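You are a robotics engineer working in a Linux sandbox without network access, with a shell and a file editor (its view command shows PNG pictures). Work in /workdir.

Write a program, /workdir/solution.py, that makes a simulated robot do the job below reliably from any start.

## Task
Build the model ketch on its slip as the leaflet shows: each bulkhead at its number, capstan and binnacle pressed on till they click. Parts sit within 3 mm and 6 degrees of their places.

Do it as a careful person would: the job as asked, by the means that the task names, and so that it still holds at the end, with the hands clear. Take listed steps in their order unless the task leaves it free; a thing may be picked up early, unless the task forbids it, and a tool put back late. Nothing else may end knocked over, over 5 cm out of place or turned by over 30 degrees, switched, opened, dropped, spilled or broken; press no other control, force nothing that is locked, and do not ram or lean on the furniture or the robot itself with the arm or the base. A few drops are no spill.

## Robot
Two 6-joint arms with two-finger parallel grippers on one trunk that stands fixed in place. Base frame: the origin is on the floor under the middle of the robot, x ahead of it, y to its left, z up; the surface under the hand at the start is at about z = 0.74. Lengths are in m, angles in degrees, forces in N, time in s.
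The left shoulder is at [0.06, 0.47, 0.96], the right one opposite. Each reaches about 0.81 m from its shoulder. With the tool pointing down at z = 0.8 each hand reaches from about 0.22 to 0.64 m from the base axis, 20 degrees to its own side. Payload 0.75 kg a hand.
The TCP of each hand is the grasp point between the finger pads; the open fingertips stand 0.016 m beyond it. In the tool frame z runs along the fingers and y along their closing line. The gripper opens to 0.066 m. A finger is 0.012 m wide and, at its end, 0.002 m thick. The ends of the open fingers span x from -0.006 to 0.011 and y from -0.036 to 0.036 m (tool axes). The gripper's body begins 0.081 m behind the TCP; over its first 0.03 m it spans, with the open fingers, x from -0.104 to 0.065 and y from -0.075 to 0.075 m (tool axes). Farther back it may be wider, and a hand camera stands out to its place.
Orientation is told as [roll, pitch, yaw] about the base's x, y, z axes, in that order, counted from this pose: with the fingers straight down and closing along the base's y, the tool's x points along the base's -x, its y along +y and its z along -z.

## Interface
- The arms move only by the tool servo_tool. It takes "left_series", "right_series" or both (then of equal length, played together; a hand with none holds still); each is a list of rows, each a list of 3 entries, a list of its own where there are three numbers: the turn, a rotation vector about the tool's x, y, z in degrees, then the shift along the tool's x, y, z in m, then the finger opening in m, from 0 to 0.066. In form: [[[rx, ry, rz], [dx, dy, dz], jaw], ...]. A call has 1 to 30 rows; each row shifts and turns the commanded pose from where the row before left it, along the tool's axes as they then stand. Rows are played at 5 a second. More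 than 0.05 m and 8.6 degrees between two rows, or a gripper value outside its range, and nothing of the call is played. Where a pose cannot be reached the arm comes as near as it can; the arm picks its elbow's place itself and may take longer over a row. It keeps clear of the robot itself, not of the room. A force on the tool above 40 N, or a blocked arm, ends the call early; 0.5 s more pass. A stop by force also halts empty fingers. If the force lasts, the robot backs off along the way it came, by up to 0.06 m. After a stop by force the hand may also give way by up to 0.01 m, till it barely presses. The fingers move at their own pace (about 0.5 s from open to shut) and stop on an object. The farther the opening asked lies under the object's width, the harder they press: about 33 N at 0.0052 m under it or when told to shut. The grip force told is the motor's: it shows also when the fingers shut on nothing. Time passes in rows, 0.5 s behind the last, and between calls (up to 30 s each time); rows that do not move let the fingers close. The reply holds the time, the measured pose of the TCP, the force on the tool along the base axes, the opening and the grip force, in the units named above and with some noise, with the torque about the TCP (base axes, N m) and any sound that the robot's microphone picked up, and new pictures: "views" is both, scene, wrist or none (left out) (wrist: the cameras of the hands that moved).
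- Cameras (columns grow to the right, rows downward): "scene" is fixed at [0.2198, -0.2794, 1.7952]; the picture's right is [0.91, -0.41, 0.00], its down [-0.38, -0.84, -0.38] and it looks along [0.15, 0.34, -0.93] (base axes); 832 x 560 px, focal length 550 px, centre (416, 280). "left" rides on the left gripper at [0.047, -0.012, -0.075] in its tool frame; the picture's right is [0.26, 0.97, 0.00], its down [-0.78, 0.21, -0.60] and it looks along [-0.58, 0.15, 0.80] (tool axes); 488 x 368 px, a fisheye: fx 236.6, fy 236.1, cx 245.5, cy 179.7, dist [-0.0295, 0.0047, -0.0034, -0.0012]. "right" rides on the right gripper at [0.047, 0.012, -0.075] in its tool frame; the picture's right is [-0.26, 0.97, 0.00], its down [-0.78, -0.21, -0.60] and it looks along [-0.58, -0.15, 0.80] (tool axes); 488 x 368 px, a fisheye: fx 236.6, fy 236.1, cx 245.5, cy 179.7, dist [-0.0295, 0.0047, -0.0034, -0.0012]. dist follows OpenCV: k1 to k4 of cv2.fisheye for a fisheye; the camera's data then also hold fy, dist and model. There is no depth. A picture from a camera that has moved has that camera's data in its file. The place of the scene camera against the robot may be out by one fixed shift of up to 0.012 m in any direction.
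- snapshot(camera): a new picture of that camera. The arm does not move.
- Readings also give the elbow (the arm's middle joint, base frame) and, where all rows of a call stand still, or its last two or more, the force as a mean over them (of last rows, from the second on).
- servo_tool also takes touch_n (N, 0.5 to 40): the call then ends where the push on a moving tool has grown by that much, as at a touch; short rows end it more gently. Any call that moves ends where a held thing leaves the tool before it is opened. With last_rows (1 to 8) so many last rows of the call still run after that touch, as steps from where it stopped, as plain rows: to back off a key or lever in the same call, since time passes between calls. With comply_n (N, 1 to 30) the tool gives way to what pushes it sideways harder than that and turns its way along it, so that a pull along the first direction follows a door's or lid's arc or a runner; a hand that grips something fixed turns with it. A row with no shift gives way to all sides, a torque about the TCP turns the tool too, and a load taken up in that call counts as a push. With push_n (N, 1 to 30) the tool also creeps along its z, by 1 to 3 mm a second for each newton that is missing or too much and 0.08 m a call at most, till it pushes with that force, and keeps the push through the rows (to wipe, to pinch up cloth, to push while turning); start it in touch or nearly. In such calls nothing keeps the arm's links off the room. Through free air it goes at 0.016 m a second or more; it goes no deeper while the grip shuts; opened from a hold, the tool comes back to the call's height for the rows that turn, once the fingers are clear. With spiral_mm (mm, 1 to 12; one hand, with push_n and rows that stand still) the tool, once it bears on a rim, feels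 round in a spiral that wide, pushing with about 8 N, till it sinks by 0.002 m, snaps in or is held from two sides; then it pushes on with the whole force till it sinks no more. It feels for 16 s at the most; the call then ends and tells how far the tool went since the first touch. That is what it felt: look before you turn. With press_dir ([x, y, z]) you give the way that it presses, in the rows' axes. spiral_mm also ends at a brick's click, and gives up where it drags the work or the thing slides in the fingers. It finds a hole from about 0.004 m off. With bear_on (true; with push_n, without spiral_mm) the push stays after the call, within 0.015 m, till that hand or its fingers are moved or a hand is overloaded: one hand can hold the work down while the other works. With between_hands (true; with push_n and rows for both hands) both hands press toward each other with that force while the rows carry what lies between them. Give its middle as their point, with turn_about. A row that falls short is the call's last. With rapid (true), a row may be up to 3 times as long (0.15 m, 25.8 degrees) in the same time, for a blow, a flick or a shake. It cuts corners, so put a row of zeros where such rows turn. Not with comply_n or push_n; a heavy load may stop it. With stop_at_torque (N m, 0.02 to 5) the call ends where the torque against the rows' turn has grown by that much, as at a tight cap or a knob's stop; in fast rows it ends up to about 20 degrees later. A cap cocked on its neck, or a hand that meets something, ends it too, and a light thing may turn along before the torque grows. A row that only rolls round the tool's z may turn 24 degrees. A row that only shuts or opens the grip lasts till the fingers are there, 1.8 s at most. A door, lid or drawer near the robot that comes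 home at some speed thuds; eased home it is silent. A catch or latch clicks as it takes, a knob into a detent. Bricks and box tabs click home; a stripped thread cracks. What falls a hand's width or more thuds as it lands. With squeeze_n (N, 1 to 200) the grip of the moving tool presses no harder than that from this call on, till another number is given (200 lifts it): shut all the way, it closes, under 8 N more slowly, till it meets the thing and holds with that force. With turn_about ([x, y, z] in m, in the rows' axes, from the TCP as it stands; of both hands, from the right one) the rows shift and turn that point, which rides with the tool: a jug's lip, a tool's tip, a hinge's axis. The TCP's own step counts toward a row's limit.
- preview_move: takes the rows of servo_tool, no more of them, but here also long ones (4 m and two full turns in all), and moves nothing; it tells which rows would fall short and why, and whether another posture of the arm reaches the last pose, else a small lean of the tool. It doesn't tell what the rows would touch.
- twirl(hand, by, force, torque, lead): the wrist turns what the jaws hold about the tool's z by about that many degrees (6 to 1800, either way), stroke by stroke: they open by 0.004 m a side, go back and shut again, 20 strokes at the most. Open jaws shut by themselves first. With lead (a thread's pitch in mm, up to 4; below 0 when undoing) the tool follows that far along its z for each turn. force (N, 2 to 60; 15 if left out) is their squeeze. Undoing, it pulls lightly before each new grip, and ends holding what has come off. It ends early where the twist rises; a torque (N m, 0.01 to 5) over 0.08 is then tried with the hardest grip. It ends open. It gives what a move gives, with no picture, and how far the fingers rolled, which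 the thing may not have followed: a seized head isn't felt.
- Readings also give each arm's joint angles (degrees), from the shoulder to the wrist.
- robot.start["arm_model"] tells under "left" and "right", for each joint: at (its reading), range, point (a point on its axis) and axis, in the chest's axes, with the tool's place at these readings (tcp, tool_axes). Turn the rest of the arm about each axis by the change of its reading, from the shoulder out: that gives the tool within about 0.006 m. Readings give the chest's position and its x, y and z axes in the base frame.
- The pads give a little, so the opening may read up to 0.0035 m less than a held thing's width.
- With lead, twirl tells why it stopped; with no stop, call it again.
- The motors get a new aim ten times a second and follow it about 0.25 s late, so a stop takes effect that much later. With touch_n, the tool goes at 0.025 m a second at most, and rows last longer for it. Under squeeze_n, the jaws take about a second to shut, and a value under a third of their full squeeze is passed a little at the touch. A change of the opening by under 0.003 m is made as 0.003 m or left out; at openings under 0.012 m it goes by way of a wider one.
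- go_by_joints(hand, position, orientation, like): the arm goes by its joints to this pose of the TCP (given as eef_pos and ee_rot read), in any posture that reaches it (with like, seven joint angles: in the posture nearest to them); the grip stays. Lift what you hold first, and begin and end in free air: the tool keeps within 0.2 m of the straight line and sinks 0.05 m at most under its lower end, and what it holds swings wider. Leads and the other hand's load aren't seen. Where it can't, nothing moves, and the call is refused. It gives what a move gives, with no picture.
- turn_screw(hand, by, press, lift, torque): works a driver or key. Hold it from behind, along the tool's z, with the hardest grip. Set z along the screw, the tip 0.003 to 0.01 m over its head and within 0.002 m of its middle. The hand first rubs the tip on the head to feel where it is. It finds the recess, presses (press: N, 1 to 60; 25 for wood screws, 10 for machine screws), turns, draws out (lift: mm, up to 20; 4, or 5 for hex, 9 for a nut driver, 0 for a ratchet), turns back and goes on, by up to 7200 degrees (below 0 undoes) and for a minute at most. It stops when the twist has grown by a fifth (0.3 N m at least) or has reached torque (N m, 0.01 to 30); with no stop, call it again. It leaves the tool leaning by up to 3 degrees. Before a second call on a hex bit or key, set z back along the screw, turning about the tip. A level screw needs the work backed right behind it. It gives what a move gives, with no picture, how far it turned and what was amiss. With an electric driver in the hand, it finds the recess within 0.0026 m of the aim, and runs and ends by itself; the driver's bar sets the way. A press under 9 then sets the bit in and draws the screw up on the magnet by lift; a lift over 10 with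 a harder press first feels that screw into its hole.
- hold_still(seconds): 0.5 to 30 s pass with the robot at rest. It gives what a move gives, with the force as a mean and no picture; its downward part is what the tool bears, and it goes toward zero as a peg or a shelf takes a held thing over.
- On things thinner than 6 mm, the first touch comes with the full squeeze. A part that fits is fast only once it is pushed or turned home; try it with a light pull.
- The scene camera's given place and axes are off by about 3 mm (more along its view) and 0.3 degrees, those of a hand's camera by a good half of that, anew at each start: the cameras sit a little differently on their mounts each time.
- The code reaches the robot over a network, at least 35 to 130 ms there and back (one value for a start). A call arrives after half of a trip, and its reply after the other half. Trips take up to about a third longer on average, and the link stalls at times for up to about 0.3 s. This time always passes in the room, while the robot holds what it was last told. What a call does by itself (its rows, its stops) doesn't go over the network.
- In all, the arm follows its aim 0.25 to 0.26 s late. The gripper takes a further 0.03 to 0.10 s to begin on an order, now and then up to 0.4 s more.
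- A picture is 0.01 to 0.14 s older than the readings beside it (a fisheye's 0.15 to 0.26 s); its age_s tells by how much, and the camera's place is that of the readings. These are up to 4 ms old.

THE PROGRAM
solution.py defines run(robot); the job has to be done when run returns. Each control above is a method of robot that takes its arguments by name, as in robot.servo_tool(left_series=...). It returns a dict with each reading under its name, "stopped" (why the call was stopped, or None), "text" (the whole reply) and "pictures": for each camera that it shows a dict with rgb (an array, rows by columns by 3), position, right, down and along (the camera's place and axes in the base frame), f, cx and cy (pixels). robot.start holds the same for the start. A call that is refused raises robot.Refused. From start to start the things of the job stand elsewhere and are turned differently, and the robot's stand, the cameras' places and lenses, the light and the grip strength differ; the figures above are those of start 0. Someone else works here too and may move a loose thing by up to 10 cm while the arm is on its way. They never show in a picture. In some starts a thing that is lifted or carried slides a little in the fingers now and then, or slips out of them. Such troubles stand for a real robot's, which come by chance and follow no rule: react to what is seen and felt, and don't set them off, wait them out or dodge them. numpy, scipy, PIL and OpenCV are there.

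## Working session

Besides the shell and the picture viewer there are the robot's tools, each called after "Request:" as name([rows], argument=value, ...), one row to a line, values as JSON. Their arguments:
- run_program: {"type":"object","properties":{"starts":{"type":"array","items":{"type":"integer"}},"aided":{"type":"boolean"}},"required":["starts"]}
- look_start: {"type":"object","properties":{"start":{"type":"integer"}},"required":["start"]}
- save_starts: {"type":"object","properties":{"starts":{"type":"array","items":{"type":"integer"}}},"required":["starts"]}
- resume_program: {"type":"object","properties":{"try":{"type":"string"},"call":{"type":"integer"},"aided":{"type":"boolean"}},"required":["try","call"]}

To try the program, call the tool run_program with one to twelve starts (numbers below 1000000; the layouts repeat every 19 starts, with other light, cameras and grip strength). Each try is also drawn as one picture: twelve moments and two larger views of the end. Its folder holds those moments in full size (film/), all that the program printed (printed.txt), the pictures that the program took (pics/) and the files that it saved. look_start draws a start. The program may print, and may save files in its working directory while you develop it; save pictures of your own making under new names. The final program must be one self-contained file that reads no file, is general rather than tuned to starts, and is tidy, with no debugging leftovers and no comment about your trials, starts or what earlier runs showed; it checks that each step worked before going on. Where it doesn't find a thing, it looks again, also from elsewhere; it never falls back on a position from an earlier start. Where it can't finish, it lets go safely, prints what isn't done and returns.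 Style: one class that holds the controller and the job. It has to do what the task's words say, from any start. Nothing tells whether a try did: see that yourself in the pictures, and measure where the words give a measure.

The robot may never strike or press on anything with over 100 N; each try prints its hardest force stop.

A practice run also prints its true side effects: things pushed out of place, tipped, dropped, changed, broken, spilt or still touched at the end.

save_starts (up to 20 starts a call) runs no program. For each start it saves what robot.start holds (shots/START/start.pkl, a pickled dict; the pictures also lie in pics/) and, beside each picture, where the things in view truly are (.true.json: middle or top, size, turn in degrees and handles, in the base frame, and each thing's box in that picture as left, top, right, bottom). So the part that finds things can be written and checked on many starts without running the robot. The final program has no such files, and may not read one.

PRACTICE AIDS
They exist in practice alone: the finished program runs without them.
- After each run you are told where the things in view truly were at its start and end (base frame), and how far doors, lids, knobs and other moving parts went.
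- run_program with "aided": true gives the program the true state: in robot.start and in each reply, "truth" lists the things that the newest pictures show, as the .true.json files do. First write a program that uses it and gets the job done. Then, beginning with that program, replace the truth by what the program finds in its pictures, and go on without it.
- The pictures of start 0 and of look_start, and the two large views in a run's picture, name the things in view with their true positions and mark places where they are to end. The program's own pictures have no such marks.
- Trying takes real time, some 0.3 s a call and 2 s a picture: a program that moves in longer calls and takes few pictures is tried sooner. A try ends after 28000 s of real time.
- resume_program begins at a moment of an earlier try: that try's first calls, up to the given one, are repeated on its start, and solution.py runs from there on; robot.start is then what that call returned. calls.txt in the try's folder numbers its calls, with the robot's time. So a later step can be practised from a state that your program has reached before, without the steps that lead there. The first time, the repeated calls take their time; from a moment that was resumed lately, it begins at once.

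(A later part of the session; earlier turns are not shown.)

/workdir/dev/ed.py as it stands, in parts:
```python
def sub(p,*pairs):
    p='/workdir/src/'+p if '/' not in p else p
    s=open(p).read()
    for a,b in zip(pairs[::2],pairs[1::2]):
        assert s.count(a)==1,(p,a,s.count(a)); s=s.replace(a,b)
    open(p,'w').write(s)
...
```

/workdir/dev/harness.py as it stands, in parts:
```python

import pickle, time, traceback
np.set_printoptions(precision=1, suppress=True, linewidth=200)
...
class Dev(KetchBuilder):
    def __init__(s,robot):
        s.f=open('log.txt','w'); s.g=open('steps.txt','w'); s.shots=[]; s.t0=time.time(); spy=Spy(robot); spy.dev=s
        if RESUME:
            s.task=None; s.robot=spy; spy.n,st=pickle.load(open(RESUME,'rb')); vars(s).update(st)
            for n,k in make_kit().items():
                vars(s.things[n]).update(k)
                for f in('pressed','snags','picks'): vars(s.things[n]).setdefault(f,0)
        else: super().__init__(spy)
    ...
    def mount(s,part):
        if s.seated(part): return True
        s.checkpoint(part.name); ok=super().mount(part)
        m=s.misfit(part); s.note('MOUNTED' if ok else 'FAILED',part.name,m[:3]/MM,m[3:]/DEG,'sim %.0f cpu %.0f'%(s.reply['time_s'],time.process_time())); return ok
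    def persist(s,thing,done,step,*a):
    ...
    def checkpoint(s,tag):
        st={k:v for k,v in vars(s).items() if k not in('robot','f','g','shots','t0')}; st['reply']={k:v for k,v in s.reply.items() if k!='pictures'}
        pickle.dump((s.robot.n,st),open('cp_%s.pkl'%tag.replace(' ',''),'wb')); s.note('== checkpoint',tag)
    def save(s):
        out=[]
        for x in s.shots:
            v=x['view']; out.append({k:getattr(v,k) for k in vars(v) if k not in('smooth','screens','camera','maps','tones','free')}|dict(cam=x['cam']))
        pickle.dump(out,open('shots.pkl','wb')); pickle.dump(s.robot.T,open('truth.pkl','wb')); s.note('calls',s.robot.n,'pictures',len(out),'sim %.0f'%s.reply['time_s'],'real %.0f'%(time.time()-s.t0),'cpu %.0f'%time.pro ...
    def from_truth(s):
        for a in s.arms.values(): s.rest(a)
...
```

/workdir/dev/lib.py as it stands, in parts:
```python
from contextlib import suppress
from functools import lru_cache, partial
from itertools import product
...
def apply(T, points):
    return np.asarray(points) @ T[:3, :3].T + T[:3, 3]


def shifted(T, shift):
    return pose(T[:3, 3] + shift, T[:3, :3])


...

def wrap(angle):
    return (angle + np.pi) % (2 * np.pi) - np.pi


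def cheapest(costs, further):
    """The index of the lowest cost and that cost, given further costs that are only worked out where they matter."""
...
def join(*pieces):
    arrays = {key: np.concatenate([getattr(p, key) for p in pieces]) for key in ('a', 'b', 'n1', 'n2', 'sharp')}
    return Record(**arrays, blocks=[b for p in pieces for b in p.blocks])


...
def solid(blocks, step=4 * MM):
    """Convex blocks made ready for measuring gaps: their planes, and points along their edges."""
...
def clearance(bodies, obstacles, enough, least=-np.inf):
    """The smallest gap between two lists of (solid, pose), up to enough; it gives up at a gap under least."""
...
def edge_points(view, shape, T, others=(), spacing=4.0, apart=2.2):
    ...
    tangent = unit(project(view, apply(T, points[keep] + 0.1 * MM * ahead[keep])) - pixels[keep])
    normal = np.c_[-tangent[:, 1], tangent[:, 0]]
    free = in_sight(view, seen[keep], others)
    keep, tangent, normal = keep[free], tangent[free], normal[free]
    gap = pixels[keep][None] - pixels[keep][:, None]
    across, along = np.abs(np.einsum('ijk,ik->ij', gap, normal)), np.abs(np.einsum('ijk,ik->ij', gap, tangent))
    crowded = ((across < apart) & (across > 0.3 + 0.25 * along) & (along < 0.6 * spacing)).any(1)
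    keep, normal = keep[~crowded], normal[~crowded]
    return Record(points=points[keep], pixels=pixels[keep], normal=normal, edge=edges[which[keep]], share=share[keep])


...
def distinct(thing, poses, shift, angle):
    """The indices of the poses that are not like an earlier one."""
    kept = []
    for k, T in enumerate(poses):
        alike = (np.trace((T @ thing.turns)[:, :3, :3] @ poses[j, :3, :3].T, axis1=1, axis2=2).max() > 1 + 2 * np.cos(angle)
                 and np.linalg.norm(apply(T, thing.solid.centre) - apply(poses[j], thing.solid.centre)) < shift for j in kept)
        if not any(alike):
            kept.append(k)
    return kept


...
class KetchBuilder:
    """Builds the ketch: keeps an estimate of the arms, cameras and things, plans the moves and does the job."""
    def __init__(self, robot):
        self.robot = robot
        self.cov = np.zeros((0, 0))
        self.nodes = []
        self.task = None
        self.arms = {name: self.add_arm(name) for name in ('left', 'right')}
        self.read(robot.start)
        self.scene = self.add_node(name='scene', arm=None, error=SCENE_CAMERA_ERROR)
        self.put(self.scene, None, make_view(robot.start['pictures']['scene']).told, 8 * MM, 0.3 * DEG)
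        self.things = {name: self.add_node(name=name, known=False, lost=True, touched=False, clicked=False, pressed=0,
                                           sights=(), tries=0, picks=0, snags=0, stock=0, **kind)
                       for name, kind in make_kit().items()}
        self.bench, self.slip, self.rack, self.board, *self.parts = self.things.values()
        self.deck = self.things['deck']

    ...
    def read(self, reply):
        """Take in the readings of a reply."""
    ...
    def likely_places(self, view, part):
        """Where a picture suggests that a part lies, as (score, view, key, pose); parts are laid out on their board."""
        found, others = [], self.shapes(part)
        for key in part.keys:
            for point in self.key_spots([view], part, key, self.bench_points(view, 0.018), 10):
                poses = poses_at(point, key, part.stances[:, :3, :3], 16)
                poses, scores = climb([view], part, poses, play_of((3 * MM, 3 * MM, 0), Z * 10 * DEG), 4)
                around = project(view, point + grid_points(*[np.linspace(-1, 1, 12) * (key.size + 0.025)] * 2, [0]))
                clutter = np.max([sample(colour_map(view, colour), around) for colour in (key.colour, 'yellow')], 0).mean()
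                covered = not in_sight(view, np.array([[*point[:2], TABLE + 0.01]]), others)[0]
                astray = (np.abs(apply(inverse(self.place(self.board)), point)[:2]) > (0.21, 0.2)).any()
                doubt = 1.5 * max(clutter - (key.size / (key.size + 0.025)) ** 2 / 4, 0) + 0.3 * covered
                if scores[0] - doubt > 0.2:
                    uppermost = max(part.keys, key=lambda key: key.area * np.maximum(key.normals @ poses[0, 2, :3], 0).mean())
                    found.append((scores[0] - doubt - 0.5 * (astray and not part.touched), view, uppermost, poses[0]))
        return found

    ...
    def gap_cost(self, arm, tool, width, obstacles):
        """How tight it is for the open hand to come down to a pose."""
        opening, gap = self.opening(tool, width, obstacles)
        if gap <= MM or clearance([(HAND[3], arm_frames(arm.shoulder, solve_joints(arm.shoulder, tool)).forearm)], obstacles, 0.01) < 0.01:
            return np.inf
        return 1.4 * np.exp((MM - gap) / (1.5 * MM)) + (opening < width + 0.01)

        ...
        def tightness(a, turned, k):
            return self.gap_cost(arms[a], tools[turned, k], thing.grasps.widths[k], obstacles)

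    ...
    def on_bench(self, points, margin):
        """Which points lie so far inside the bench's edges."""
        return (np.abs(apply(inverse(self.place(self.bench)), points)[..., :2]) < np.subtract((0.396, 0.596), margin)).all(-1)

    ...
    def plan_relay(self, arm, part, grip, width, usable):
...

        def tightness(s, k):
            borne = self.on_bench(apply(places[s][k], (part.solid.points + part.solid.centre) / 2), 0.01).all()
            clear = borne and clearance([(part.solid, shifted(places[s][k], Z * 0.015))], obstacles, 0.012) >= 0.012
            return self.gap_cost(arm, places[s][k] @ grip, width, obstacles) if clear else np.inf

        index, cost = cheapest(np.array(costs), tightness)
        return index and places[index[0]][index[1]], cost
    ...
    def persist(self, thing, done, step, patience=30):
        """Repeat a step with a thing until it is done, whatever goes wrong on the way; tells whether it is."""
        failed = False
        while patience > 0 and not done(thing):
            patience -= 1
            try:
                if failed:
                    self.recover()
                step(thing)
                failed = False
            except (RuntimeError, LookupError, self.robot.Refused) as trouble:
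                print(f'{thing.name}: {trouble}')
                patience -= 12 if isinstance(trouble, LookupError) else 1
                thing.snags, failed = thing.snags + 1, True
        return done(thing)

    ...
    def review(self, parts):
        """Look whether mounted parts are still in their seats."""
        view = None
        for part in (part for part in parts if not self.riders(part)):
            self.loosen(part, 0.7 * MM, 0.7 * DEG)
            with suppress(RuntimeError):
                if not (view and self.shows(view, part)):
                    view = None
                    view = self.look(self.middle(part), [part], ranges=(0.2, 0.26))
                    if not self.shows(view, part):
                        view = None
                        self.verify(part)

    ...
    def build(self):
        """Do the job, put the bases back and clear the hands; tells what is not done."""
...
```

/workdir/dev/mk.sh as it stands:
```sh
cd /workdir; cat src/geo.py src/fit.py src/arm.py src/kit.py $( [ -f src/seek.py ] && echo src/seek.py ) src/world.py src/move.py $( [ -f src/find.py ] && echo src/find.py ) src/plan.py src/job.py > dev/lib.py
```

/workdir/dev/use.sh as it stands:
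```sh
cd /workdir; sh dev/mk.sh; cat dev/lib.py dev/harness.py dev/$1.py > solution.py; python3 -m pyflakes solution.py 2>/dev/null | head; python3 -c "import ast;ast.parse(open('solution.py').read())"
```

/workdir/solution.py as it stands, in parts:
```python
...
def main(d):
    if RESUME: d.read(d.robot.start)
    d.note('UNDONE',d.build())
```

```bash
cd /workdir/dev && cat > p1.py <<'E'
from ed import *
sub('geo.py','from contextlib import suppress\n','''"""Builds the model ketch on its slip.

Things are found by their colours and measured by fitting the edges of their shapes to the pictures. The same fits
calibrate the arms. Each part is gripped, measured in the fingers against its seat, felt in, pushed home and measured
again. The next step is always chosen from what was last seen and felt, so a part that is moved, slides or falls is
sought and taken anew. The slip and the rack are drawn within reach where needed, and are put back at the end.

The functions hold the geometry, the picture measurements and the models of the arms and of the kit;
the class KetchBuilder holds the controller and the job.
"""

from contextlib import suppress
''','''def wrap(angle):
    return (angle + np.pi) % (2 * np.pi) - np.pi


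''','',
'''    return Record(points=points[keep], pixels=pixels[keep], normal=normal, edge=edges[which[keep]], share=share[keep])''',
'''    return Record(points=points[keep], pixels=pixels[keep], normal=normal)''')
sub('seek.py','''        alike = (np.trace((T @ thing.turns)[:, :3, :3] @ poses[j, :3, :3].T, axis1=1, axis2=2).max() > 1 + 2 * np.cos(angle)
                 and np.linalg.norm(apply(T, thing.solid.centre) - apply(poses[j], thing.solid.centre)) < shift for j in kept)
        if not any(alike):''','''        same = (np.trace((T @ thing.turns)[:, :3, :3] @ poses[j, :3, :3].T, axis1=1, axis2=2).max() > 1 + 2 * np.cos(angle)
                and np.linalg.norm(apply(T, thing.solid.centre) - apply(poses[j], thing.solid.centre)) < shift for j in kept)
        if not any(same):''')
sub('find.py','astray = (np.abs(','off_board = (np.abs(','(astray and not part.touched)','(off_board and not part.touched)')
sub('world.py','''        self.robot = robot
''','''        self.robot = robot
        self.troubles = RuntimeError, LookupError, ValueError, robot.Refused
''')
sub('job.py','except (RuntimeError, LookupError, self.robot.Refused) as trouble:','except self.troubles as trouble:',
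'            with suppress(RuntimeError):','            with suppress(*self.troubles):')
sub('plan.py','''        def tightness(s, k):
            borne = self.on_bench(apply(places[s][k], (part.solid.points + part.solid.centre) / 2), 0.01).all()
            clear = borne and clearance([(part.solid, shifted(places[s][k], Z * 0.015))], obstacles, 0.012) >= 0.012
            return self.gap_cost(arm, places[s][k] @ grip, width, obstacles) if clear else np.inf
''','''        def tightness(s, k):
            core = apply(places[s][k], (part.solid.points + part.solid.centre) / 2)
            borne, inland = (self.on_bench(core, margin).all() for margin in (0.01, 0.08))
            clear = borne and clearance([(part.solid, shifted(places[s][k], Z * 0.015))], obstacles, 0.012) >= 0.012
            return self.gap_cost(arm, places[s][k] @ grip, width, obstacles) + (not inland) if clear else np.inf
''')
sub('/workdir/dev/harness.py',"'cpu %.0f'%time.process_time())\n    def from","'cpu %.0f'%time.process_time(),'rss',resource.getrusage(0).ru_maxrss//1024)\n    def from",
"import pickle, time, traceback","import pickle, time, traceback, resource",
"if k not in('robot','f','g','shots','t0')}; st","if k not in('robot','f','g','shots','t0','troubles')}; st",
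"s.task=None; s.robot=spy;","s.task=None; s.robot=spy; s.troubles=RuntimeError,LookupError,ValueError,robot.Refused;",
"'sim %.0f cpu %.0f'%(s.reply['time_s'],time.process_time())); return ok","'sim %.0f cpu %.0f rss %d'%(s.reply['time_s'],time.process_time(),resource.getrusage(0).ru_maxrss//1024)); return ok")
E
PYTHONPATH=. python3 p1.py && cat > ../src/main.py <<'E'


def run(robot):
    undone = KetchBuilder(robot).build()
    print('Not done: ' + '; '.join(undone) if undone else 'The ketch is built.')
E
cat > final.sh <<'E'
cd /workdir; sh dev/mk.sh; cat dev/lib.py src/main.py > solution.py; python3 -c "import ast;ast.parse(open('solution.py').read())"
E
sh mk.sh; cat > lint.py <<'E'
import ast,re,collections
s=open('/workdir/dev/lib.py').read(); t=ast.parse(s)
names=collections.Counter(re.findall(r'[A-Za-z_]\w*',s))
for n in ast.walk(t):
    if isinstance(n,(ast.FunctionDef,)) and names[n.name]<2: print('unused def',n.name)
    if isinstance(n,ast.FunctionDef):
        used=collections.Counter(x.id for x in ast.walk(n) if isinstance(x,ast.Name) and isinstance(x.ctx,ast.Load))
        for a in n.args.args:
            if not used[a.arg]: print('unused arg',n.name,a.arg)
        for x in ast.walk(n):
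            if isinstance(x,ast.Name) and isinstance(x.ctx,ast.Store) and not used[x.id] and x.id!='_': print('unused var',n.name,x.id)
    if isinstance(n,ast.keyword) and n.arg and names[n.arg]<2: print('kw once',n.arg)
for n in t.body:
    if isinstance(n,ast.Assign):
        for x in ast.walk(n.targets[0]):
            if isinstance(x,ast.Name) and names[x.id]<2: print('unused const',x.id)
    if isinstance(n,(ast.Import,ast.ImportFrom)):
        for a in n.names:
            if names[a.asname or a.name]<2: print('unused import',a.name)
L=[len(l) for l in s.split('\n')]; print(len(L),'lines; >120:',sum(l>120 for l in L),'>130:',sum(l>130 for l in L),'>140:',sum(l>140 for l in L),max(L))
print('no docstring:',[n.name for n in ast.walk(t) if isinstance(n,ast.FunctionDef) and not ast.get_docstring(n) and n.end_lineno-n.lineno>6])
E
python3 lint.py
```

```text
unused def __init__
unused arg raised self
unused arg tool_for self
unused def build
kw once borderMode
kw once rcond
kw once endpoint
kw once divide
kw once invalid
kw once indexing
kw once orientation
kw once maximize
kw once default
kw once axis1
kw once axis2
2413 lines; >120: 105 >130: 31 >140: 6 147
no docstring: ['slip_shape', 'ranked', '__init__', 'add_arm', 'locate_part', 'slide']
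```

```bash
cd /workdir && sh dev/use.sh m5 && grep -n "^RESUME" solution.py
```

```text
2538:RESUME=None
```

Request:
run_program(starts=[232,235,237,239,240,241,243,246,247], aided=true)

```text
start 232: the program ran to its end; ended at 1445 s after 836 calls; force stops 0; side effects: none; picture: runs/038_start232/film.png
truly, at the start (base frame, m): keel building slip middle [0.561, 0.032, 0.791], turned -88.0 degrees; bulkhead middle [0.416, 0.413, 0.773], turned -4.0 degrees; bulkhead middle [0.547, 0.404, 0.773], turned -4.0 degrees; bulkhead middle [0.328, 0.42, 0.773], turned -4.0 degrees; bulkhead middle [0.591, 0.401, 0.773], turned -4.0 degrees; bulkhead middle [0.46, 0.41, 0.773], turned -4.0 degrees; bulkhead middle [0.372, 0.416, 0.773], turned -4.0 degrees; bulkhead middle [0.504, 0.407, 0.773], turned -4.0 degrees; ship deck middle [0.453, -0.242, 0.76], turned 0.0 degrees; ship cabin middle [0.274, -0.334, 0.758], turned 80.0 degrees; dinghy middle [0.387, -0.356, 0.756], turned -90.0 degrees; short mast middle [0.54, -0.358, 0.816], turned -90.0 degrees; tall mast middle [0.59, -0.358, 0.841], turned -90.0 degrees; capstan middle [0.479, -0.372, 0.761], turned -132.0 degrees; binnacle middle [0.578, -0.414, 0.749], turned 141.0 degrees; ship fittings board middle [0.455, -0.29, 0.755], turned -90.0 degrees
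truly, at the end (base frame, m): keel building slip middle [0.536, 0.04, 0.791], turned -86.0 degrees; bulkhead middle [0.538, 0.007, 0.801], turned -83.0 degrees; bulkhead middle [0.535, 0.048, 0.801], turned -86.0 degrees; bulkhead middle [0.532, 0.09, 0.801], turned 94.0 degrees; bulkhead middle [0.529, 0.132, 0.801], turned 94.0 degrees; bulkhead middle [0.525, 0.174, 0.801], turned -86.0 degrees; ship deck middle [0.535, 0.041, 0.838], turned -86.0 degrees; ship cabin middle [0.533, 0.076, 0.843], turned -85.0 degrees; dinghy middle [0.537, 0.02, 0.851], turned 95.0 degrees; short mast middle [0.53, 0.111, 0.864], turned 50.0 degrees; tall mast middle [0.54, -0.014, 0.889], turned -47.0 degrees; capstan middle [0.543, -0.056, 0.843], turned 40.0 degrees; binnacle middle [0.527, 0.153, 0.846], turned 40.0 degrees; bulkhead board middle [0.461, 0.41, 0.75], turned -94.0 degrees; ship fittings board middle [0.455, -0.29, 0.755], turned -90.0 degrees

start 235: the program ran to its end; ended at 1395 s after 887 calls; force stops 0; side effects: none; picture: runs/038_start235/film.png
truly, at the start (base frame, m): keel building slip middle [0.418, 0.085, 0.791], turned -89.0 degrees; bulkhead middle [0.375, 0.441, 0.773], turned 4.0 degrees; bulkhead middle [0.507, 0.45, 0.773], turned 4.0 degrees; bulkhead middle [0.287, 0.434, 0.773], turned 4.0 degrees; bulkhead middle [0.551, 0.453, 0.773], turned 4.0 degrees; bulkhead middle [0.419, 0.444, 0.773], turned 4.0 degrees; bulkhead middle [0.331, 0.437, 0.773], turned 4.0 degrees; bulkhead middle [0.463, 0.447, 0.773], turned 4.0 degrees; ship deck middle [0.408, -0.215, 0.76], turned -3.0 degrees; ship cabin middle [0.248, -0.35, 0.761], turned 36.0 degrees; dinghy middle [0.354, -0.297, 0.756], turned -179.0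 degrees; short mast middle [0.488, -0.336, 0.816], turned -93.0 degrees; tall mast middle [0.538, -0.339, 0.841], turned -93.0 degrees; capstan middle [0.402, -0.297, 0.761], turned -93.0 degrees; binnacle middle [0.453, -0.331, 0.757], turned -89.0 degrees; bulkhead board middle [0.419, 0.444, 0.75], turned -86.0 degrees
truly, at the end (base frame, m): keel building slip middle [0.423, 0.086, 0.791], turned -101.0 degrees; bulkhead middle [0.4, -0.028, 0.801], turned -101.0 degrees; bulkhead middle [0.408, 0.013, 0.801], turned 80.0 degrees; bulkhead middle [0.416, 0.054, 0.801], turned -100.0 degrees; bulkhead middle [0.449, 0.219, 0.801], turned -101.0 degrees; ship deck middle [0.423, 0.088, 0.838], turned -101.0 degrees; ship cabin middle [0.429, 0.122, 0.843], turned -101.0 degrees; dinghy middle [0.419, 0.067, 0.851], turned 79.0 degrees; short mast middle [0.437, 0.157, 0.864], turned 34.0 degrees; tall mast middle [0.412, 0.033, 0.889], turned -85.0 degrees; capstan middle [0.404, -0.008, 0.843], turned 26.0 degrees; binnacle middle [0.445, 0.198, 0.846], turned 161.0 degrees; bulkhead board middle [0.421, 0.444, 0.75], turned -86.0 degrees; ship fittings board middle [0.407, -0.263, 0.755], turned -93.0 degrees; hut roof middle [0.518, -0.645, 0.772], turned -90.0 degrees

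start 237: the program ran to its end; ended at 1480 s after 856 calls; force stops 0; side effects: none; picture: runs/038_start237/film.png
truly, at the start (base frame, m): keel building slip middle [0.539, 0.053, 0.791], turned -93.0 degrees; bulkhead middle [0.407, 0.391, 0.773], turned 6.0 degrees; bulkhead middle [0.539, 0.404, 0.773], turned 6.0 degrees; bulkhead middle [0.32, 0.382, 0.773], turned 6.0 degrees; bulkhead middle [0.583, 0.408, 0.773], turned 6.0 degrees; bulkhead middle [0.451, 0.395, 0.773], turned 6.0 degrees; bulkhead middle [0.364, 0.386, 0.773], turned 6.0 degrees; bulkhead middle [0.495, 0.399, 0.773], turned 6.0 degrees; ship deck middle [0.435, -0.244, 0.76], turned 1.0 degrees; ship cabin middle [0.298, -0.373, 0.761], turned -18.0 degrees; dinghy middle [0.37, -0.359, 0.756], turned -89.0 degrees; short mast middle [0.523, -0.359, 0.816], turned -89.0 degrees; tall mast middle [0.573, -0.358, 0.841], turned -89.0 degrees; capstan middle [0.42, -0.376, 0.761], turned -89.0 degrees; binnacle middle [0.508, -0.436, 0.749], turned 116.0 degrees; ship fittings board middle [0.437, -0.292, 0.755], turned -89.0 degrees
truly, at the end (base frame, m): keel building slip middle [0.542, 0.045, 0.791], turned -92.0 degrees; bulkhead middle [0.539, -0.072, 0.801], turned -92.0 degrees; bulkhead middle [0.54, -0.03, 0.801], turned 91.0 degrees; bulkhead middle [0.541, 0.012, 0.801], turned -89.0 degrees; bulkhead middle [0.542, 0.054, 0.801], turned 89.0 degrees; bulkhead middle [0.544, 0.096, 0.801], turned 88.0 degrees; bulkhead middle [0.545, 0.138, 0.801], turned 88.0 degrees; bulkhead middle [0.547, 0.18, 0.801], turned 88.0 degrees; ship deck middle [0.542, 0.047, 0.838], turned -92.0 degrees; ship cabin middle [0.543, 0.082, 0.843], turned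 -92.0 degrees; dinghy middle [0.541, 0.026, 0.851], turned 88.0 degrees; short mast middle [0.545, 0.117, 0.864], turned -53.0 degrees; tall mast middle [0.541, -0.009, 0.889], turned -51.0 degrees; capstan middle [0.539, -0.051, 0.843], turned 135.0 degrees; binnacle middle [0.546, 0.159, 0.846], turned -28.0 degrees; bulkhead board middle [0.452, 0.395, 0.75], turned -84.0 degrees

start 239: the program ran to its end; ended at 1821 s after 1043 calls; force stops 1, the hardest at 40 N; side effects: none; picture: runs/038_start239/film.png
truly, at the start (base frame, m): keel building slip middle [0.5, 0.056, 0.791], turned -93.0 degrees; bulkhead middle [0.427, 0.382, 0.773], turned -7.0 degrees; bulkhead middle [0.558, 0.365, 0.773], turned -7.0 degrees; bulkhead middle [0.339, 0.393, 0.773], turned -7.0 degrees; bulkhead middle [0.601, 0.36, 0.773], turned -7.0 degrees; bulkhead middle [0.47, 0.376, 0.773], turned -7.0 degrees; bulkhead middle [0.383, 0.387, 0.773], turned -7.0 degrees; bulkhead middle [0.514, 0.371, 0.773], turned -7.0 degrees; ship deck middle [0.453, -0.242, 0.76], turned 0.0 degrees; ship cabin middle [0.282, -0.411, 0.758], turned -145.0 degrees; dinghy middle [0.432, -0.333, 0.756], turned -5.0 degrees; short mast middle [0.54, -0.358, 0.816], turned -90.0 degrees; tall mast middle [0.59, -0.358, 0.841], turned -90.0 degrees; capstan middle [0.491, -0.43, 0.751], turned 169.0 degrees; binnacle middle [0.543, -0.431, 0.749], turned -86.0 degrees; bulkhead board middle [0.47, 0.376, 0.75], turned -97.0 degrees
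truly, at the end (base frame, m): keel building slip middle [0.503, 0.061, 0.791], turned -97.0 degrees; bulkhead middle [0.49, -0.055, 0.801], turned -97.0 degrees; bulkhead middle [0.495, -0.013, 0.801], turned 83.0 degrees; bulkhead middle [0.5, 0.028, 0.801], turned -96.0 degrees; bulkhead middle [0.504, 0.07, 0.801], turned 83.0 degrees; bulkhead middle [0.509, 0.112, 0.801], turned 83.0 degrees; bulkhead middle [0.519, 0.195, 0.801], turned -100.0 degrees; ship deck middle [0.504, 0.063, 0.838], turned -97.0 degrees; ship cabin middle [0.507, 0.098, 0.843], turned 84.0 degrees; dinghy middle [0.501, 0.042, 0.851], turned 83.0 degrees; short mast middle [0.512, 0.132, 0.864], turned 152.0 degrees; tall mast middle [0.661, -0.296, 0.841], turned -89.0 degrees; capstan middle [0.492, -0.034, 0.843], turned 54.0 degrees; binnacle middle [0.517, 0.174, 0.846], turned 175.0 degrees; bulkhead board middle [0.473, 0.376, 0.75], turned -97.0 degrees; ship fittings board middle [0.506, -0.263, 0.755], turned -74.0 degrees

start 240: the program ran to its end; ended at 1390 s after 760 calls; force stops 0; side effects: none; picture: runs/038_start240/film.png
truly, at the start (base frame, m): keel building slip middle [0.495, 0.036, 0.791], turned -99.0 degrees; bulkhead middle [0.423, 0.377, 0.773], turned -4.0 degrees; bulkhead middle [0.555, 0.367, 0.773], turned -4.0 degrees; bulkhead middle [0.335, 0.384, 0.773], turned -4.0 degrees; bulkhead middle [0.599, 0.364, 0.773], turned -4.0 degrees; bulkhead middle [0.467, 0.374, 0.773], turned -4.0 degrees; bulkhead middle [0.379, 0.381, 0.773], turned -4.0 degrees; bulkhead middle [0.511, 0.371, 0.773], turned -4.0 degrees; ship deck middle [0.453, -0.242, 0.76], turned 0.0 degrees; ship cabin middle [0.322, -0.408,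 0.759], turned -22.0 degrees; dinghy middle [0.387, -0.356, 0.756], turned -90.0 degrees; short mast middle [0.54, -0.358, 0.816], turned -90.0 degrees; tall mast middle [0.59, -0.358, 0.841], turned -90.0 degrees; capstan middle [0.487, -0.325, 0.761], turned -109.0 degrees; binnacle middle [0.559, -0.393, 0.757], turned 64.0 degrees; bulkhead board middle [0.467, 0.374, 0.75], turned -94.0 degrees
truly, at the end (base frame, m): keel building slip middle [0.48, 0.036, 0.791], turned -110.0 degrees; bulkhead middle [0.439, -0.074, 0.801], turned -110.0 degrees; bulkhead middle [0.454, -0.034, 0.801], turned 69.0 degrees; bulkhead middle [0.468, 0.005, 0.801], turned -111.0 degrees; bulkhead middle [0.483, 0.044, 0.801], turned 69.0 degrees; bulkhead middle [0.498, 0.084, 0.801], turned 70.0 degrees; bulkhead middle [0.491, 0.52, 0.743], turned 139.0 degrees; bulkhead middle [0.508, 0.371, 0.773], turned -4.0 degrees; ship deck middle [0.453, -0.242, 0.76], turned 0.0 degrees; ship cabin middle [0.322, -0.408, 0.759], turned -22.0 degrees; dinghy middle [0.387, -0.356, 0.756], turned -90.0 degrees; short mast middle [0.54, -0.358, 0.816], turned -90.0 degrees; tall mast middle [0.59, -0.358, 0.841], turned -90.0 degrees; capstan middle [0.487, -0.325, 0.761], turned -109.0 degrees; binnacle middle [0.559, -0.393, 0.757], turned 64.0 degrees; bulkhead board middle [0.464, 0.374, 0.75], turned -94.0 degrees

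start 241: the program ran to its end; ended at 1383 s after 836 calls; force stops 0; side effects: none; picture: runs/038_start241/film.png
truly, at the start (base frame, m): keel building slip middle [0.53, 0.114, 0.791], turned -75.0 degrees; bulkhead middle [0.468, 0.423, 0.773], turned 9.0 degrees; bulkhead middle [0.599, 0.443, 0.773], turned 9.0 degrees; bulkhead middle [0.382, 0.409, 0.773], turned 9.0 degrees; bulkhead middle [0.642, 0.45, 0.773], turned 9.0 degrees; bulkhead middle [0.512, 0.43, 0.773], turned 9.0 degrees; bulkhead middle [0.425, 0.416, 0.773], turned 9.0 degrees; bulkhead middle [0.555, 0.436, 0.773], turned 9.0 degrees; ship deck middle [0.479, -0.164, 0.76], turned 1.0 degrees; ship cabin middle [0.339, -0.338, 0.758], turned 85.0 degrees; dinghy middle [0.415, -0.279, 0.756], turned -89.0 degrees; short mast middle [0.568, -0.278, 0.816], turned -89.0 degrees; tall mast middle [0.618, -0.277, 0.841], turned -89.0 degrees; capstan middle [0.465, -0.358, 0.753], turned -77.0 degrees; binnacle middle [0.54, -0.325, 0.755], turned -74.0 degrees; ship fittings board middle [0.482, -0.212, 0.755], turned -89.0 degrees
truly, at the end (base frame, m): keel building slip middle [0.513, 0.117, 0.791], turned -79.0 degrees; bulkhead middle [0.535, 0.002, 0.801], turned -79.0 degrees; bulkhead middle [0.527, 0.044, 0.801], turned 102.0 degrees; bulkhead middle [0.519, 0.085, 0.801], turned -78.0 degrees; bulkhead middle [0.511, 0.126, 0.801], turned 101.0 degrees; bulkhead middle [0.503, 0.167, 0.801], turned 102.0 degrees; bulkhead middle [0.487, 0.25, 0.801], turned -79.0 degrees; ship deck middle [0.512, 0.119, 0.838], turned -79.0 degrees; ship cabin middle [0.505, 0.153, 0.843], turned -78.0 degrees; dinghy middle [0.516, 0.098, 0.851], turned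 -79.0 degrees; short mast middle [0.499, 0.187, 0.864], turned -13.0 degrees; tall mast middle [0.523, 0.064, 0.889], turned 28.0 degrees; capstan middle [0.531, 0.023, 0.843], turned -131.0 degrees; binnacle middle [0.491, 0.229, 0.846], turned -13.0 degrees; bulkhead board middle [0.512, 0.43, 0.75], turned -81.0 degrees

start 243: the program ran to its end; ended at 1389 s after 801 calls; force stops 0; side effects: none; picture: runs/038_start243/film.png
truly, at the start (base frame, m): keel building slip middle [0.455, 0.081, 0.791], turned -94.0 degrees; bulkhead middle [0.358, 0.438, 0.773], turned -7.0 degrees; bulkhead middle [0.489, 0.421, 0.773], turned -7.0 degrees; bulkhead middle [0.271, 0.449, 0.773], turned -7.0 degrees; bulkhead middle [0.533, 0.416, 0.773], turned -7.0 degrees; bulkhead middle [0.402, 0.432, 0.773], turned -7.0 degrees; bulkhead middle [0.315, 0.444, 0.773], turned -7.0 degrees; bulkhead middle [0.445, 0.427, 0.773], turned -7.0 degrees; ship deck middle [0.403, -0.192, 0.76], turned 0.0 degrees; ship cabin middle [0.27, -0.364, 0.758], turned -147.0 degrees; dinghy middle [0.439, -0.321, 0.756], turned 166.0 degrees; short mast middle [0.49, -0.308, 0.816], turned -90.0 degrees; tall mast middle [0.54, -0.308, 0.841], turned -90.0 degrees; capstan middle [0.374, -0.322, 0.761], turned -63.0 degrees; binnacle middle [0.538, -0.341, 0.757], turned 179.0 degrees; bulkhead board middle [0.402, 0.432, 0.75], turned -97.0 degrees
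truly, at the end (base frame, m): keel building slip middle [0.447, 0.078, 0.791], turned -94.0 degrees; bulkhead middle [0.439, -0.039, 0.801], turned 86.0 degrees; bulkhead middle [0.442, 0.003, 0.801], turned -94.0 degrees; bulkhead middle [0.445, 0.045, 0.801], turned 86.0 degrees; bulkhead middle [0.447, 0.087, 0.801], turned 86.0 degrees; bulkhead middle [0.456, 0.212, 0.801], turned 86.0 degrees; ship deck middle [0.447, 0.08, 0.838], turned -94.0 degrees; ship cabin middle [0.449, 0.115, 0.843], turned 86.0 degrees; dinghy middle [0.445, 0.059, 0.851], turned -94.0 degrees; short mast middle [0.452, 0.15, 0.864], turned 41.0 degrees; tall mast middle [0.443, 0.024, 0.889], turned -77.0 degrees; capstan middle [0.441, -0.018, 0.843], turned 151.0 degrees; binnacle middle [0.455, 0.191, 0.846], turned -64.0 degrees; bulkhead board middle [0.404, 0.432, 0.75], turned -97.0 degrees; ship fittings board middle [0.404, -0.24, 0.755], turned -90.0 degrees; hut roof middle [0.518, -0.645, 0.772], turned -90.0 degrees

start 246: the program ran to its end; ended at 1344 s after 787 calls; force stops 0; side effects: none; picture: runs/038_start246/film.png
truly, at the start (base frame, m): keel building slip middle [0.422, 0.064, 0.791], turned -113.0 degrees; bulkhead middle [0.377, 0.398, 0.773], turned -4.0 degrees; bulkhead middle [0.509, 0.39, 0.773], turned -4.0 degrees; bulkhead middle [0.289, 0.404, 0.773], turned -4.0 degrees; bulkhead middle [0.553, 0.387, 0.773], turned -4.0 degrees; bulkhead middle [0.421, 0.395, 0.773], turned -4.0 degrees; bulkhead middle [0.333, 0.401, 0.773], turned -4.0 degrees; bulkhead middle [0.465, 0.392, 0.773], turned -4.0 degrees; ship deck middle [0.378, -0.227, 0.76], turned 4.0 degrees; ship cabin middle [0.259, -0.39, 0.761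], turned -82.0 degrees; dinghy middle [0.294, -0.328, 0.756], turned -144.0 degrees; short mast middle [0.473, -0.336, 0.816], turned -86.0 degrees; tall mast middle [0.523, -0.333, 0.841], turned -86.0 degrees; capstan middle [0.396, -0.362, 0.761], turned -173.0 degrees; binnacle middle [0.581, -0.333, 0.749], turned -124.0 degrees; bulkhead board middle [0.421, 0.395, 0.75], turned -94.0 degrees
truly, at the end (base frame, m): keel building slip middle [0.412, 0.056, 0.791], turned -112.0 degrees; bulkhead middle [0.37, -0.052, 0.801], turned -112.0 degrees; bulkhead middle [0.385, -0.013, 0.801], turned 72.0 degrees; bulkhead middle [0.462, 0.182, 0.801], turned -112.0 degrees; ship deck middle [0.413, 0.058, 0.838], turned -112.0 degrees; ship cabin middle [0.426, 0.091, 0.843], turned -112.0 degrees; dinghy middle [0.405, 0.039, 0.851], turned 68.0 degrees; short mast middle [0.439, 0.123, 0.864], turned -134.0 degrees; tall mast middle [0.392, 0.006, 0.889], turned -97.0 degrees; capstan middle [0.377, -0.033, 0.843], turned 78.0 degrees; binnacle middle [0.454, 0.162, 0.846], turned 24.0 degrees; bulkhead board middle [0.423, 0.395, 0.75], turned -94.0 degrees; ship fittings board middle [0.386, -0.275, 0.755], turned -86.0 degrees

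start 247: the program ran to its end; ended at 432 s after 270 calls; force stops 0; side effects: none; picture: runs/038_start247/film.png
truly, at the start (base frame, m): keel building slip middle [0.552, 0.097, 0.791], turned -87.0 degrees; bulkhead middle [0.426, 0.439, 0.773], turned -2.0 degrees; bulkhead middle [0.558, 0.435, 0.773], turned -2.0 degrees; bulkhead middle [0.338, 0.442, 0.773], turned -2.0 degrees; bulkhead middle [0.602, 0.433, 0.773], turned -2.0 degrees; bulkhead middle [0.47, 0.438, 0.773], turned -2.0 degrees; bulkhead middle [0.382, 0.44, 0.773], turned -2.0 degrees; bulkhead middle [0.514, 0.436, 0.773], turned -2.0 degrees; ship deck middle [0.453, -0.192, 0.76], turned 0.0 degrees; ship cabin middle [0.274, -0.288, 0.758], turned -47.0 degrees; dinghy middle [0.629, -0.266, 0.753], turned -90.0 degrees; short mast middle [0.54, -0.308, 0.816], turned -90.0 degrees; tall mast middle [0.59, -0.308, 0.841], turned -90.0 degrees; capstan middle [0.437, -0.324, 0.761], turned -90.0 degrees; binnacle middle [0.485, -0.292, 0.764], turned -90.0 degrees; ship fittings board middle [0.455, -0.24, 0.755], turned -90.0 degrees
truly, at the end (base frame, m): keel building slip middle [0.34, 0.182, 0.79], turned -39.0 degrees; bulkhead middle [0.431, 0.107, 0.801], turned -39.0 degrees; bulkhead middle [0.398, 0.134, 0.8], turned 141.0 degrees; bulkhead middle [0.461, 0.196, 0.765], turned 179.0 degrees; bulkhead middle [0.603, 0.433, 0.773], turned -2.0 degrees; bulkhead middle [0.471, 0.437, 0.773], turned -2.0 degrees; bulkhead middle [0.383, 0.44, 0.773], turned -2.0 degrees; bulkhead middle [0.515, 0.436, 0.773], turned -2.0 degrees; ship deck middle [0.453, -0.192, 0.76], turned 0.0 degrees; ship cabin middle [0.274, -0.288, 0.758], turned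 -47.0 degrees; dinghy middle [0.629, -0.266, 0.753], turned -90.0 degrees; short mast middle [0.54, -0.308, 0.816], turned -90.0 degrees; tall mast middle [0.59, -0.308, 0.841], turned -90.0 degrees; capstan middle [0.437, -0.324, 0.761], turned -90.0 degrees; binnacle middle [0.485, -0.292, 0.764], turned -90.0 degrees; bulkhead board middle [0.471, 0.437, 0.75], turned -92.0 degrees
```

```bash
cd /workdir && grep -h "^\[[0-9]*\] calls" runs/038_start*/log.txt; grep -c TROUBLE runs/038_start*/log.txt; grep -c "heard: snap" runs/038_start*/log.txt; echo; sed -n '/checkpoint bulkhead 3/,$p' runs/038_start247/log.txt | cut -c1-210
```

```text
[836] calls 836 pictures 143 sim 1444 real 1704 cpu 228 rss 430
[887] calls 887 pictures 151 sim 1395 real 1672 cpu 216 rss 448
[856] calls 856 pictures 150 sim 1480 real 1692 cpu 189 rss 415
[1043] calls 1043 pictures 212 sim 1821 real 2157 cpu 276 rss 460
[760] calls 760 pictures 135 sim 1390 real 1515 cpu 190 rss 419
[836] calls 836 pictures 143 sim 1383 real 1614 cpu 172 rss 455
[801] calls 801 pictures 132 sim 1389 real 1616 cpu 188 rss 446
[787] calls 787 pictures 133 sim 1344 real 1603 cpu 200 rss 452
[270] calls 270 pictures 42 sim 432 real 590 cpu 65 rss 407
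runs/038_start232/log.txt:1
runs/038_start235/log.txt:1
runs/038_start237/log.txt:1
runs/038_start239/log.txt:11
runs/038_start240/log.txt:4
runs/038_start241/log.txt:0
runs/038_start243/log.txt:0
runs/038_start246/log.txt:0
runs/038_start247/log.txt:16
runs/038_start232/log.txt:2
runs/038_start235/log.txt:2
runs/038_start237/log.txt:2
runs/038_start239/log.txt:2
runs/038_start240/log.txt:0
runs/038_start241/log.txt:2
runs/038_start243/log.txt:2
runs/038_start246/log.txt:2
runs/038_start247/log.txt:0

[165] == checkpoint bulkhead 3
[165] plan_carry bulkhead 3 -> [[left 1 34] 0.81] 0.2s
[211] feel True 11 [ 0.1 -0.3 18.1] q3 110
[217] REPLY servo_tool None ["left hand out of reach, approached as far as the arm can: row 1 (row 1: the arm would meet the robot's body; short by 0.006 m and 1.0 degrees)"]
[217] TROUBLE RuntimeError('the left arm stopped short: out of reach')
[220] REPLY servo_tool None ["left hand out of reach, approached as far as the arm can: row 1 (row 1: the arm would meet the robot's body; short by 0.005 m and 0.0 degrees)"]
[220] TROUBLE RuntimeError('the left arm stopped short: out of reach')
[222] REPLY servo_tool None ["left hand out of reach, approached as far as the arm can: row 1 (row 1: the arm would meet the robot's body; short by 0.003 m and 0.0 degrees)"]
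[222] TROUBLE RuntimeError('the left arm stopped short: out of reach')
[225] REPLY servo_tool None ["left hand out of reach, approached as far as the arm can: row 1 (row 1: the arm would meet the robot's body; short by 0.006 m and 1.0 degrees)"]
[225] TROUBLE RuntimeError('the left arm stopped short: out of reach')
[227] REPLY servo_tool None ["left hand out of reach, approached as far as the arm can: row 1 (row 1: the arm would meet the robot's body; short by 0.003 m and 0.0 degrees)"]
[227] TROUBLE RuntimeError('the left arm stopped short: out of reach')
[229] REPLY servo_tool None ["left hand out of reach, approached as far as the arm can: row 1 (row 1: the arm would meet the robot's body; short by 0.004 m and 0.0 degrees)"]
[229] TROUBLE RuntimeError('the left arm stopped short: out of reach')
[232] REPLY servo_tool None ["left hand out of reach, approached as far as the arm can: row 1 (row 1: the arm would meet the robot's body; short by 0.005 m and 1.0 degrees)"]
[232] TROUBLE RuntimeError('the left arm stopped short: out of reach')
[234] REPLY servo_tool None ["left hand out of reach, approached as far as the arm can: row 1 (row 1: the arm would meet the robot's body; short by 0.003 m and 0.0 degrees)"]
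[234] TROUBLE RuntimeError('the left arm stopped short: out of reach')
[237] REPLY servo_tool None ["left hand out of reach, approached as far as the arm can: row 1 (row 1: the arm would meet the robot's body; short by 0.006 m and 1.0 degrees)"]
[237] TROUBLE RuntimeError('the left arm stopped short: out of reach')
[240] REPLY servo_tool None ["left hand out of reach, approached as far as the arm can: row 1 (row 1: the arm would meet the robot's body; short by 0.004 m and 0.0 degrees)"]
[240] TROUBLE RuntimeError('the left arm stopped short: out of reach')
[242] REPLY servo_tool None ["left hand out of reach, approached as far as the arm can: row 1 (row 1: the arm would meet the robot's body; short by 0.003 m and 0.0 degrees)"]
[242] TROUBLE RuntimeError('the left arm stopped short: out of reach')
[245] REPLY servo_tool None ["left hand out of reach, approached as far as the arm can: row 1 (row 1: the arm would meet the robot's body; short by 0.006 m and 1.0 degrees)"]
[245] TROUBLE RuntimeError('the left arm stopped short: out of reach')
[248] REPLY servo_tool None ["left hand out of reach, approached as far as the arm can: row 1 (row 1: the arm would meet the robot's body; short by 0.007 m and 1.0 degrees)"]
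[248] TROUBLE RuntimeError('the left arm stopped short: out of reach')
[251] REPLY servo_tool None ["left hand out of reach, approached as far as the arm can: row 1 (row 1: the arm would meet the robot's body; short by 0.005 m and 0.0 degrees)"]
[251] TROUBLE RuntimeError('the left arm stopped short: out of reach')
[254] REPLY servo_tool None ["left hand out of reach, approached as far as the arm can: row 1 (row 1: the arm would meet the robot's body; short by 0.006 m and 1.0 degrees)"]
[254] TROUBLE RuntimeError('the left arm stopped short: out of reach')
[254] FAILED bulkhead 3 [ 0.3 -1.6  0.4] [-0.8 -0.1  0.5] sim 393 cpu 63 rss 407
[254] set_aside left
[254] plan_relay left bulkhead 3 (0.000 0.035 0.055 y-90 t38) 0.01 arr -> [(0.460 0.200 0.740 y0 t1) 25.12] 0.5s
[254] put_down left bulkhead 3 (0.460 0.200 0.740 y0 t1)
[268] home slip [-207.    40.1    0.2] [  4.  -40.1   1. ]
[268] drag slip (0.551 0.102 0.740 y-87 t0)
[268] TROUBLE LookupError('no way to slide the slip')
[270] UNDONE ['the bulkhead 3 is not in its place', 'the bulkhead 4 is not in its place', 'the bulkhead 5 is not in its place', 'the bulkhead 6 is not in its place', 'the bulkhead 7 is not in its place', 'the d
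[270] calls 270 pictures 42 sim 432 real 590 cpu 65 rss 407
```

```bash
cd /workdir && sed -n '/checkpoint bulkhead 6/,$p' runs/038_start240/log.txt | cut -c1-190 | head -80
```

```text
[397] == checkpoint bulkhead 6
[397] plan_carry bulkhead 6 -> [[left 1 30] 0.60] 0.1s
[439] feel True 18 [ 5.8 -2.3 18.3] q3 86
[447] plan_carry bulkhead 6 -> [[left 0 31] 0.78] 0.2s
[450] TROUBLE RuntimeError('the bulkhead 6 is not where it was')
[453] verify bulkhead 6
[458] found bulkhead 6 (0.333 0.386 0.723 y-4 t1) [-124.8  221.3   -5.7] 3s
[458] plan_carry bulkhead 6 -> [None inf] 0.6s
[458] plan_stand rack list -> None 0.2s
[458] plan_stand slip list -> None 0.0s
[458] plan_pick bulkhead 6 -> [[left 0 1 (0.003 -0.000 -0.002 y5 t4)] 4.78] 3.8s
[466] TROUBLE RuntimeError('the fingers missed the bulkhead 6')
[470] verify bulkhead 6
[476] examine rec bulkhead 6 rec (0.476 0.172 0.719 y83 t0)
[481] found bulkhead 6 (0.436 0.165 0.761 y156 t75) [2.6 1.3 0.5] 6s
[481] plan_carry bulkhead 6 -> [None inf] 0.1s
[481] plan_stand slip list -> None 0.0s
[481] plan_pick bulkhead 6 -> [[left 1 65 (0.000 0.000 0.000 y0 t0)] 1.12] 0.1s
[491] plan_relay left bulkhead 6 (0.015 0.002 0.025 y65 t90) 0.05 arr -> [(0.361 0.542 0.762 y-93 t75) 25.43] 0.5s
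[491] plan_detour left bulkhead 6 (0.015 0.002 0.025 y65 t90) 0.05 -> None 1.0s
[491] set_aside left
[491] plan_relay left bulkhead 6 (0.015 0.002 0.025 y65 t90) 0.05 arr -> [(0.361 0.542 0.762 y-93 t75) 25.43] 0.4s
[491] put_down left bulkhead 6 (0.361 0.542 0.762 y-93 t75)
[507] verify bulkhead 6
[513] examine rec bulkhead 6 rec (0.330 0.526 0.758 y-30 t90)
[517] found bulkhead 6 (0.360 0.545 0.743 y138 t89) [ 1.1  1.9 -0.3] 6s
[517] plan_carry bulkhead 6 -> [None inf] 0.5s
[517] plan_stand slip list -> None 0.0s
[517] plan_pick bulkhead 6 -> [[left 1 57 (0.000 0.000 0.000 y0 t0)] 2.48] 0.1s
[528] plan_relay left bulkhead 6 (0.017 0.009 0.025 y90 t90) 0.05 arr -> [(0.502 0.102 0.743 y60 t90) 21.62] 1.0s
[528] plan_detour left bulkhead 6 (0.017 0.009 0.025 y90 t90) 0.05 -> None 1.6s
[528] set_aside left
[528] plan_relay left bulkhead 6 (0.017 0.009 0.025 y90 t90) 0.05 arr -> [(0.502 0.102 0.743 y60 t90) 21.62] 1.1s
[528] put_down left bulkhead 6 (0.502 0.102 0.743 y60 t90)
[541] verify bulkhead 6
[547] examine rec bulkhead 6 rec (0.476 0.071 0.719 y-44 t0)
[552] found bulkhead 6 (0.504 0.100 0.743 y90 t90) [ 1.2  0.3 -0.3] 6s
[552] plan_carry bulkhead 6 -> [None inf] 0.0s
[552] plan_stand slip list -> None 0.0s
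[552] plan_pick bulkhead 6 -> [[left 1 57 (0.000 0.000 0.000 y0 t0)] 3.27] 0.1s
[561] plan_relay left bulkhead 6 (0.017 0.007 0.025 y89 t90) 0.05 arr -> [(0.490 0.545 0.743 y90 t90) 21.71] 1.1s
[561] plan_detour left bulkhead 6 (0.017 0.007 0.025 y89 t90) 0.05 -> None 1.6s
[561] set_aside left
[561] plan_relay left bulkhead 6 (0.017 0.007 0.025 y89 t90) 0.05 arr -> [(0.490 0.545 0.743 y90 t90) 21.71] 1.1s
[561] put_down left bulkhead 6 (0.490 0.545 0.743 y90 t90)
[574] verify bulkhead 6
[580] examine rec bulkhead 6 rec (0.487 0.495 0.719 y86 t0)
[584] found bulkhead 6 (0.490 0.545 0.742 y38 t90) [ 0.1  0.9 -1.2] 6s
[584] plan_carry bulkhead 6 -> [None inf] 0.4s
[584] plan_stand slip list -> None 0.0s
[584] plan_pick bulkhead 6 -> [[left 1 57 (0.000 0.000 0.000 y0 t0)] 2.82] 0.1s
[594] plan_relay left bulkhead 6 (0.016 0.009 0.025 y90 t90) 0.05 arr -> [(0.512 0.508 0.743 y-30 t90) 22.05] 1.1s
[594] plan_detour left bulkhead 6 (0.016 0.009 0.025 y90 t90) 0.05 -> None 1.6s
[594] set_aside left
[594] plan_relay left bulkhead 6 (0.016 0.009 0.025 y90 t90) 0.05 arr -> [(0.512 0.508 0.743 y-30 t90) 22.05] 1.1s
[594] put_down left bulkhead 6 (0.512 0.508 0.743 y-30 t90)
[608] verify bulkhead 6
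[614] examine rec bulkhead 6 rec (0.472 0.519 0.719 y32 t0)
[618] found bulkhead 6 (0.511 0.508 0.742 y142 t90) [-0.5  1.5 -0.9] 6s
[618] plan_carry bulkhead 6 -> [None inf] 0.4s
[618] plan_stand slip list -> None 0.0s
[618] plan_pick bulkhead 6 -> [[left 1 55 (0.000 0.000 0.000 y0 t0)] 2.23] 0.1s
[626] plan_relay left bulkhead 6 (0.017 0.007 0.025 y-90 t90) 0.05 arr -> [(0.502 0.498 0.743 y-60 t90) 21.66] 1.1s
[626] plan_detour left bulkhead 6 (0.017 0.007 0.025 y-90 t90) 0.05 -> None 1.6s
[626] set_aside left
[626] plan_relay left bulkhead 6 (0.017 0.007 0.025 y-90 t90) 0.05 arr -> [(0.502 0.498 0.743 y-60 t90) 21.66] 1.1s
[626] put_down left bulkhead 6 (0.502 0.498 0.743 y-60 t90)
[640] verify bulkhead 6
[646] examine rec bulkhead 6 rec (0.506 0.495 0.758 y-58 t90)
[651] found bulkhead 6 (0.505 0.498 0.741 y-48 t88) [ 0.3  0.6 -1.3] 5s
[651] plan_carry bulkhead 6 -> [None inf] 0.5s
[651] plan_stand slip list -> None 0.0s
[651] plan_pick bulkhead 6 -> [[left 0 55 (-0.001 0.000 -0.001 y0 t1)] 3.22] 0.1s
[660] plan_relay left bulkhead 6 (0.017 0.009 0.025 y-90 t90) 0.05 arr -> [(0.490 0.495 0.743 y-90 t90) 20.53] 0.4s
[660] plan_detour left bulkhead 6 (0.017 0.009 0.025 y-90 t90) 0.05 -> None 1.0s
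[660] set_aside left
[660] plan_relay left bulkhead 6 (0.017 0.009 0.025 y-90 t90) 0.05 arr -> [(0.490 0.495 0.743 y-90 t90) 20.53] 0.4s
[660] put_down left bulkhead 6 (0.490 0.495 0.743 y-90 t90)
[675] verify bulkhead 6
[681] examine rec bulkhead 6 rec (0.498 0.490 0.758 y-83 t90)
```

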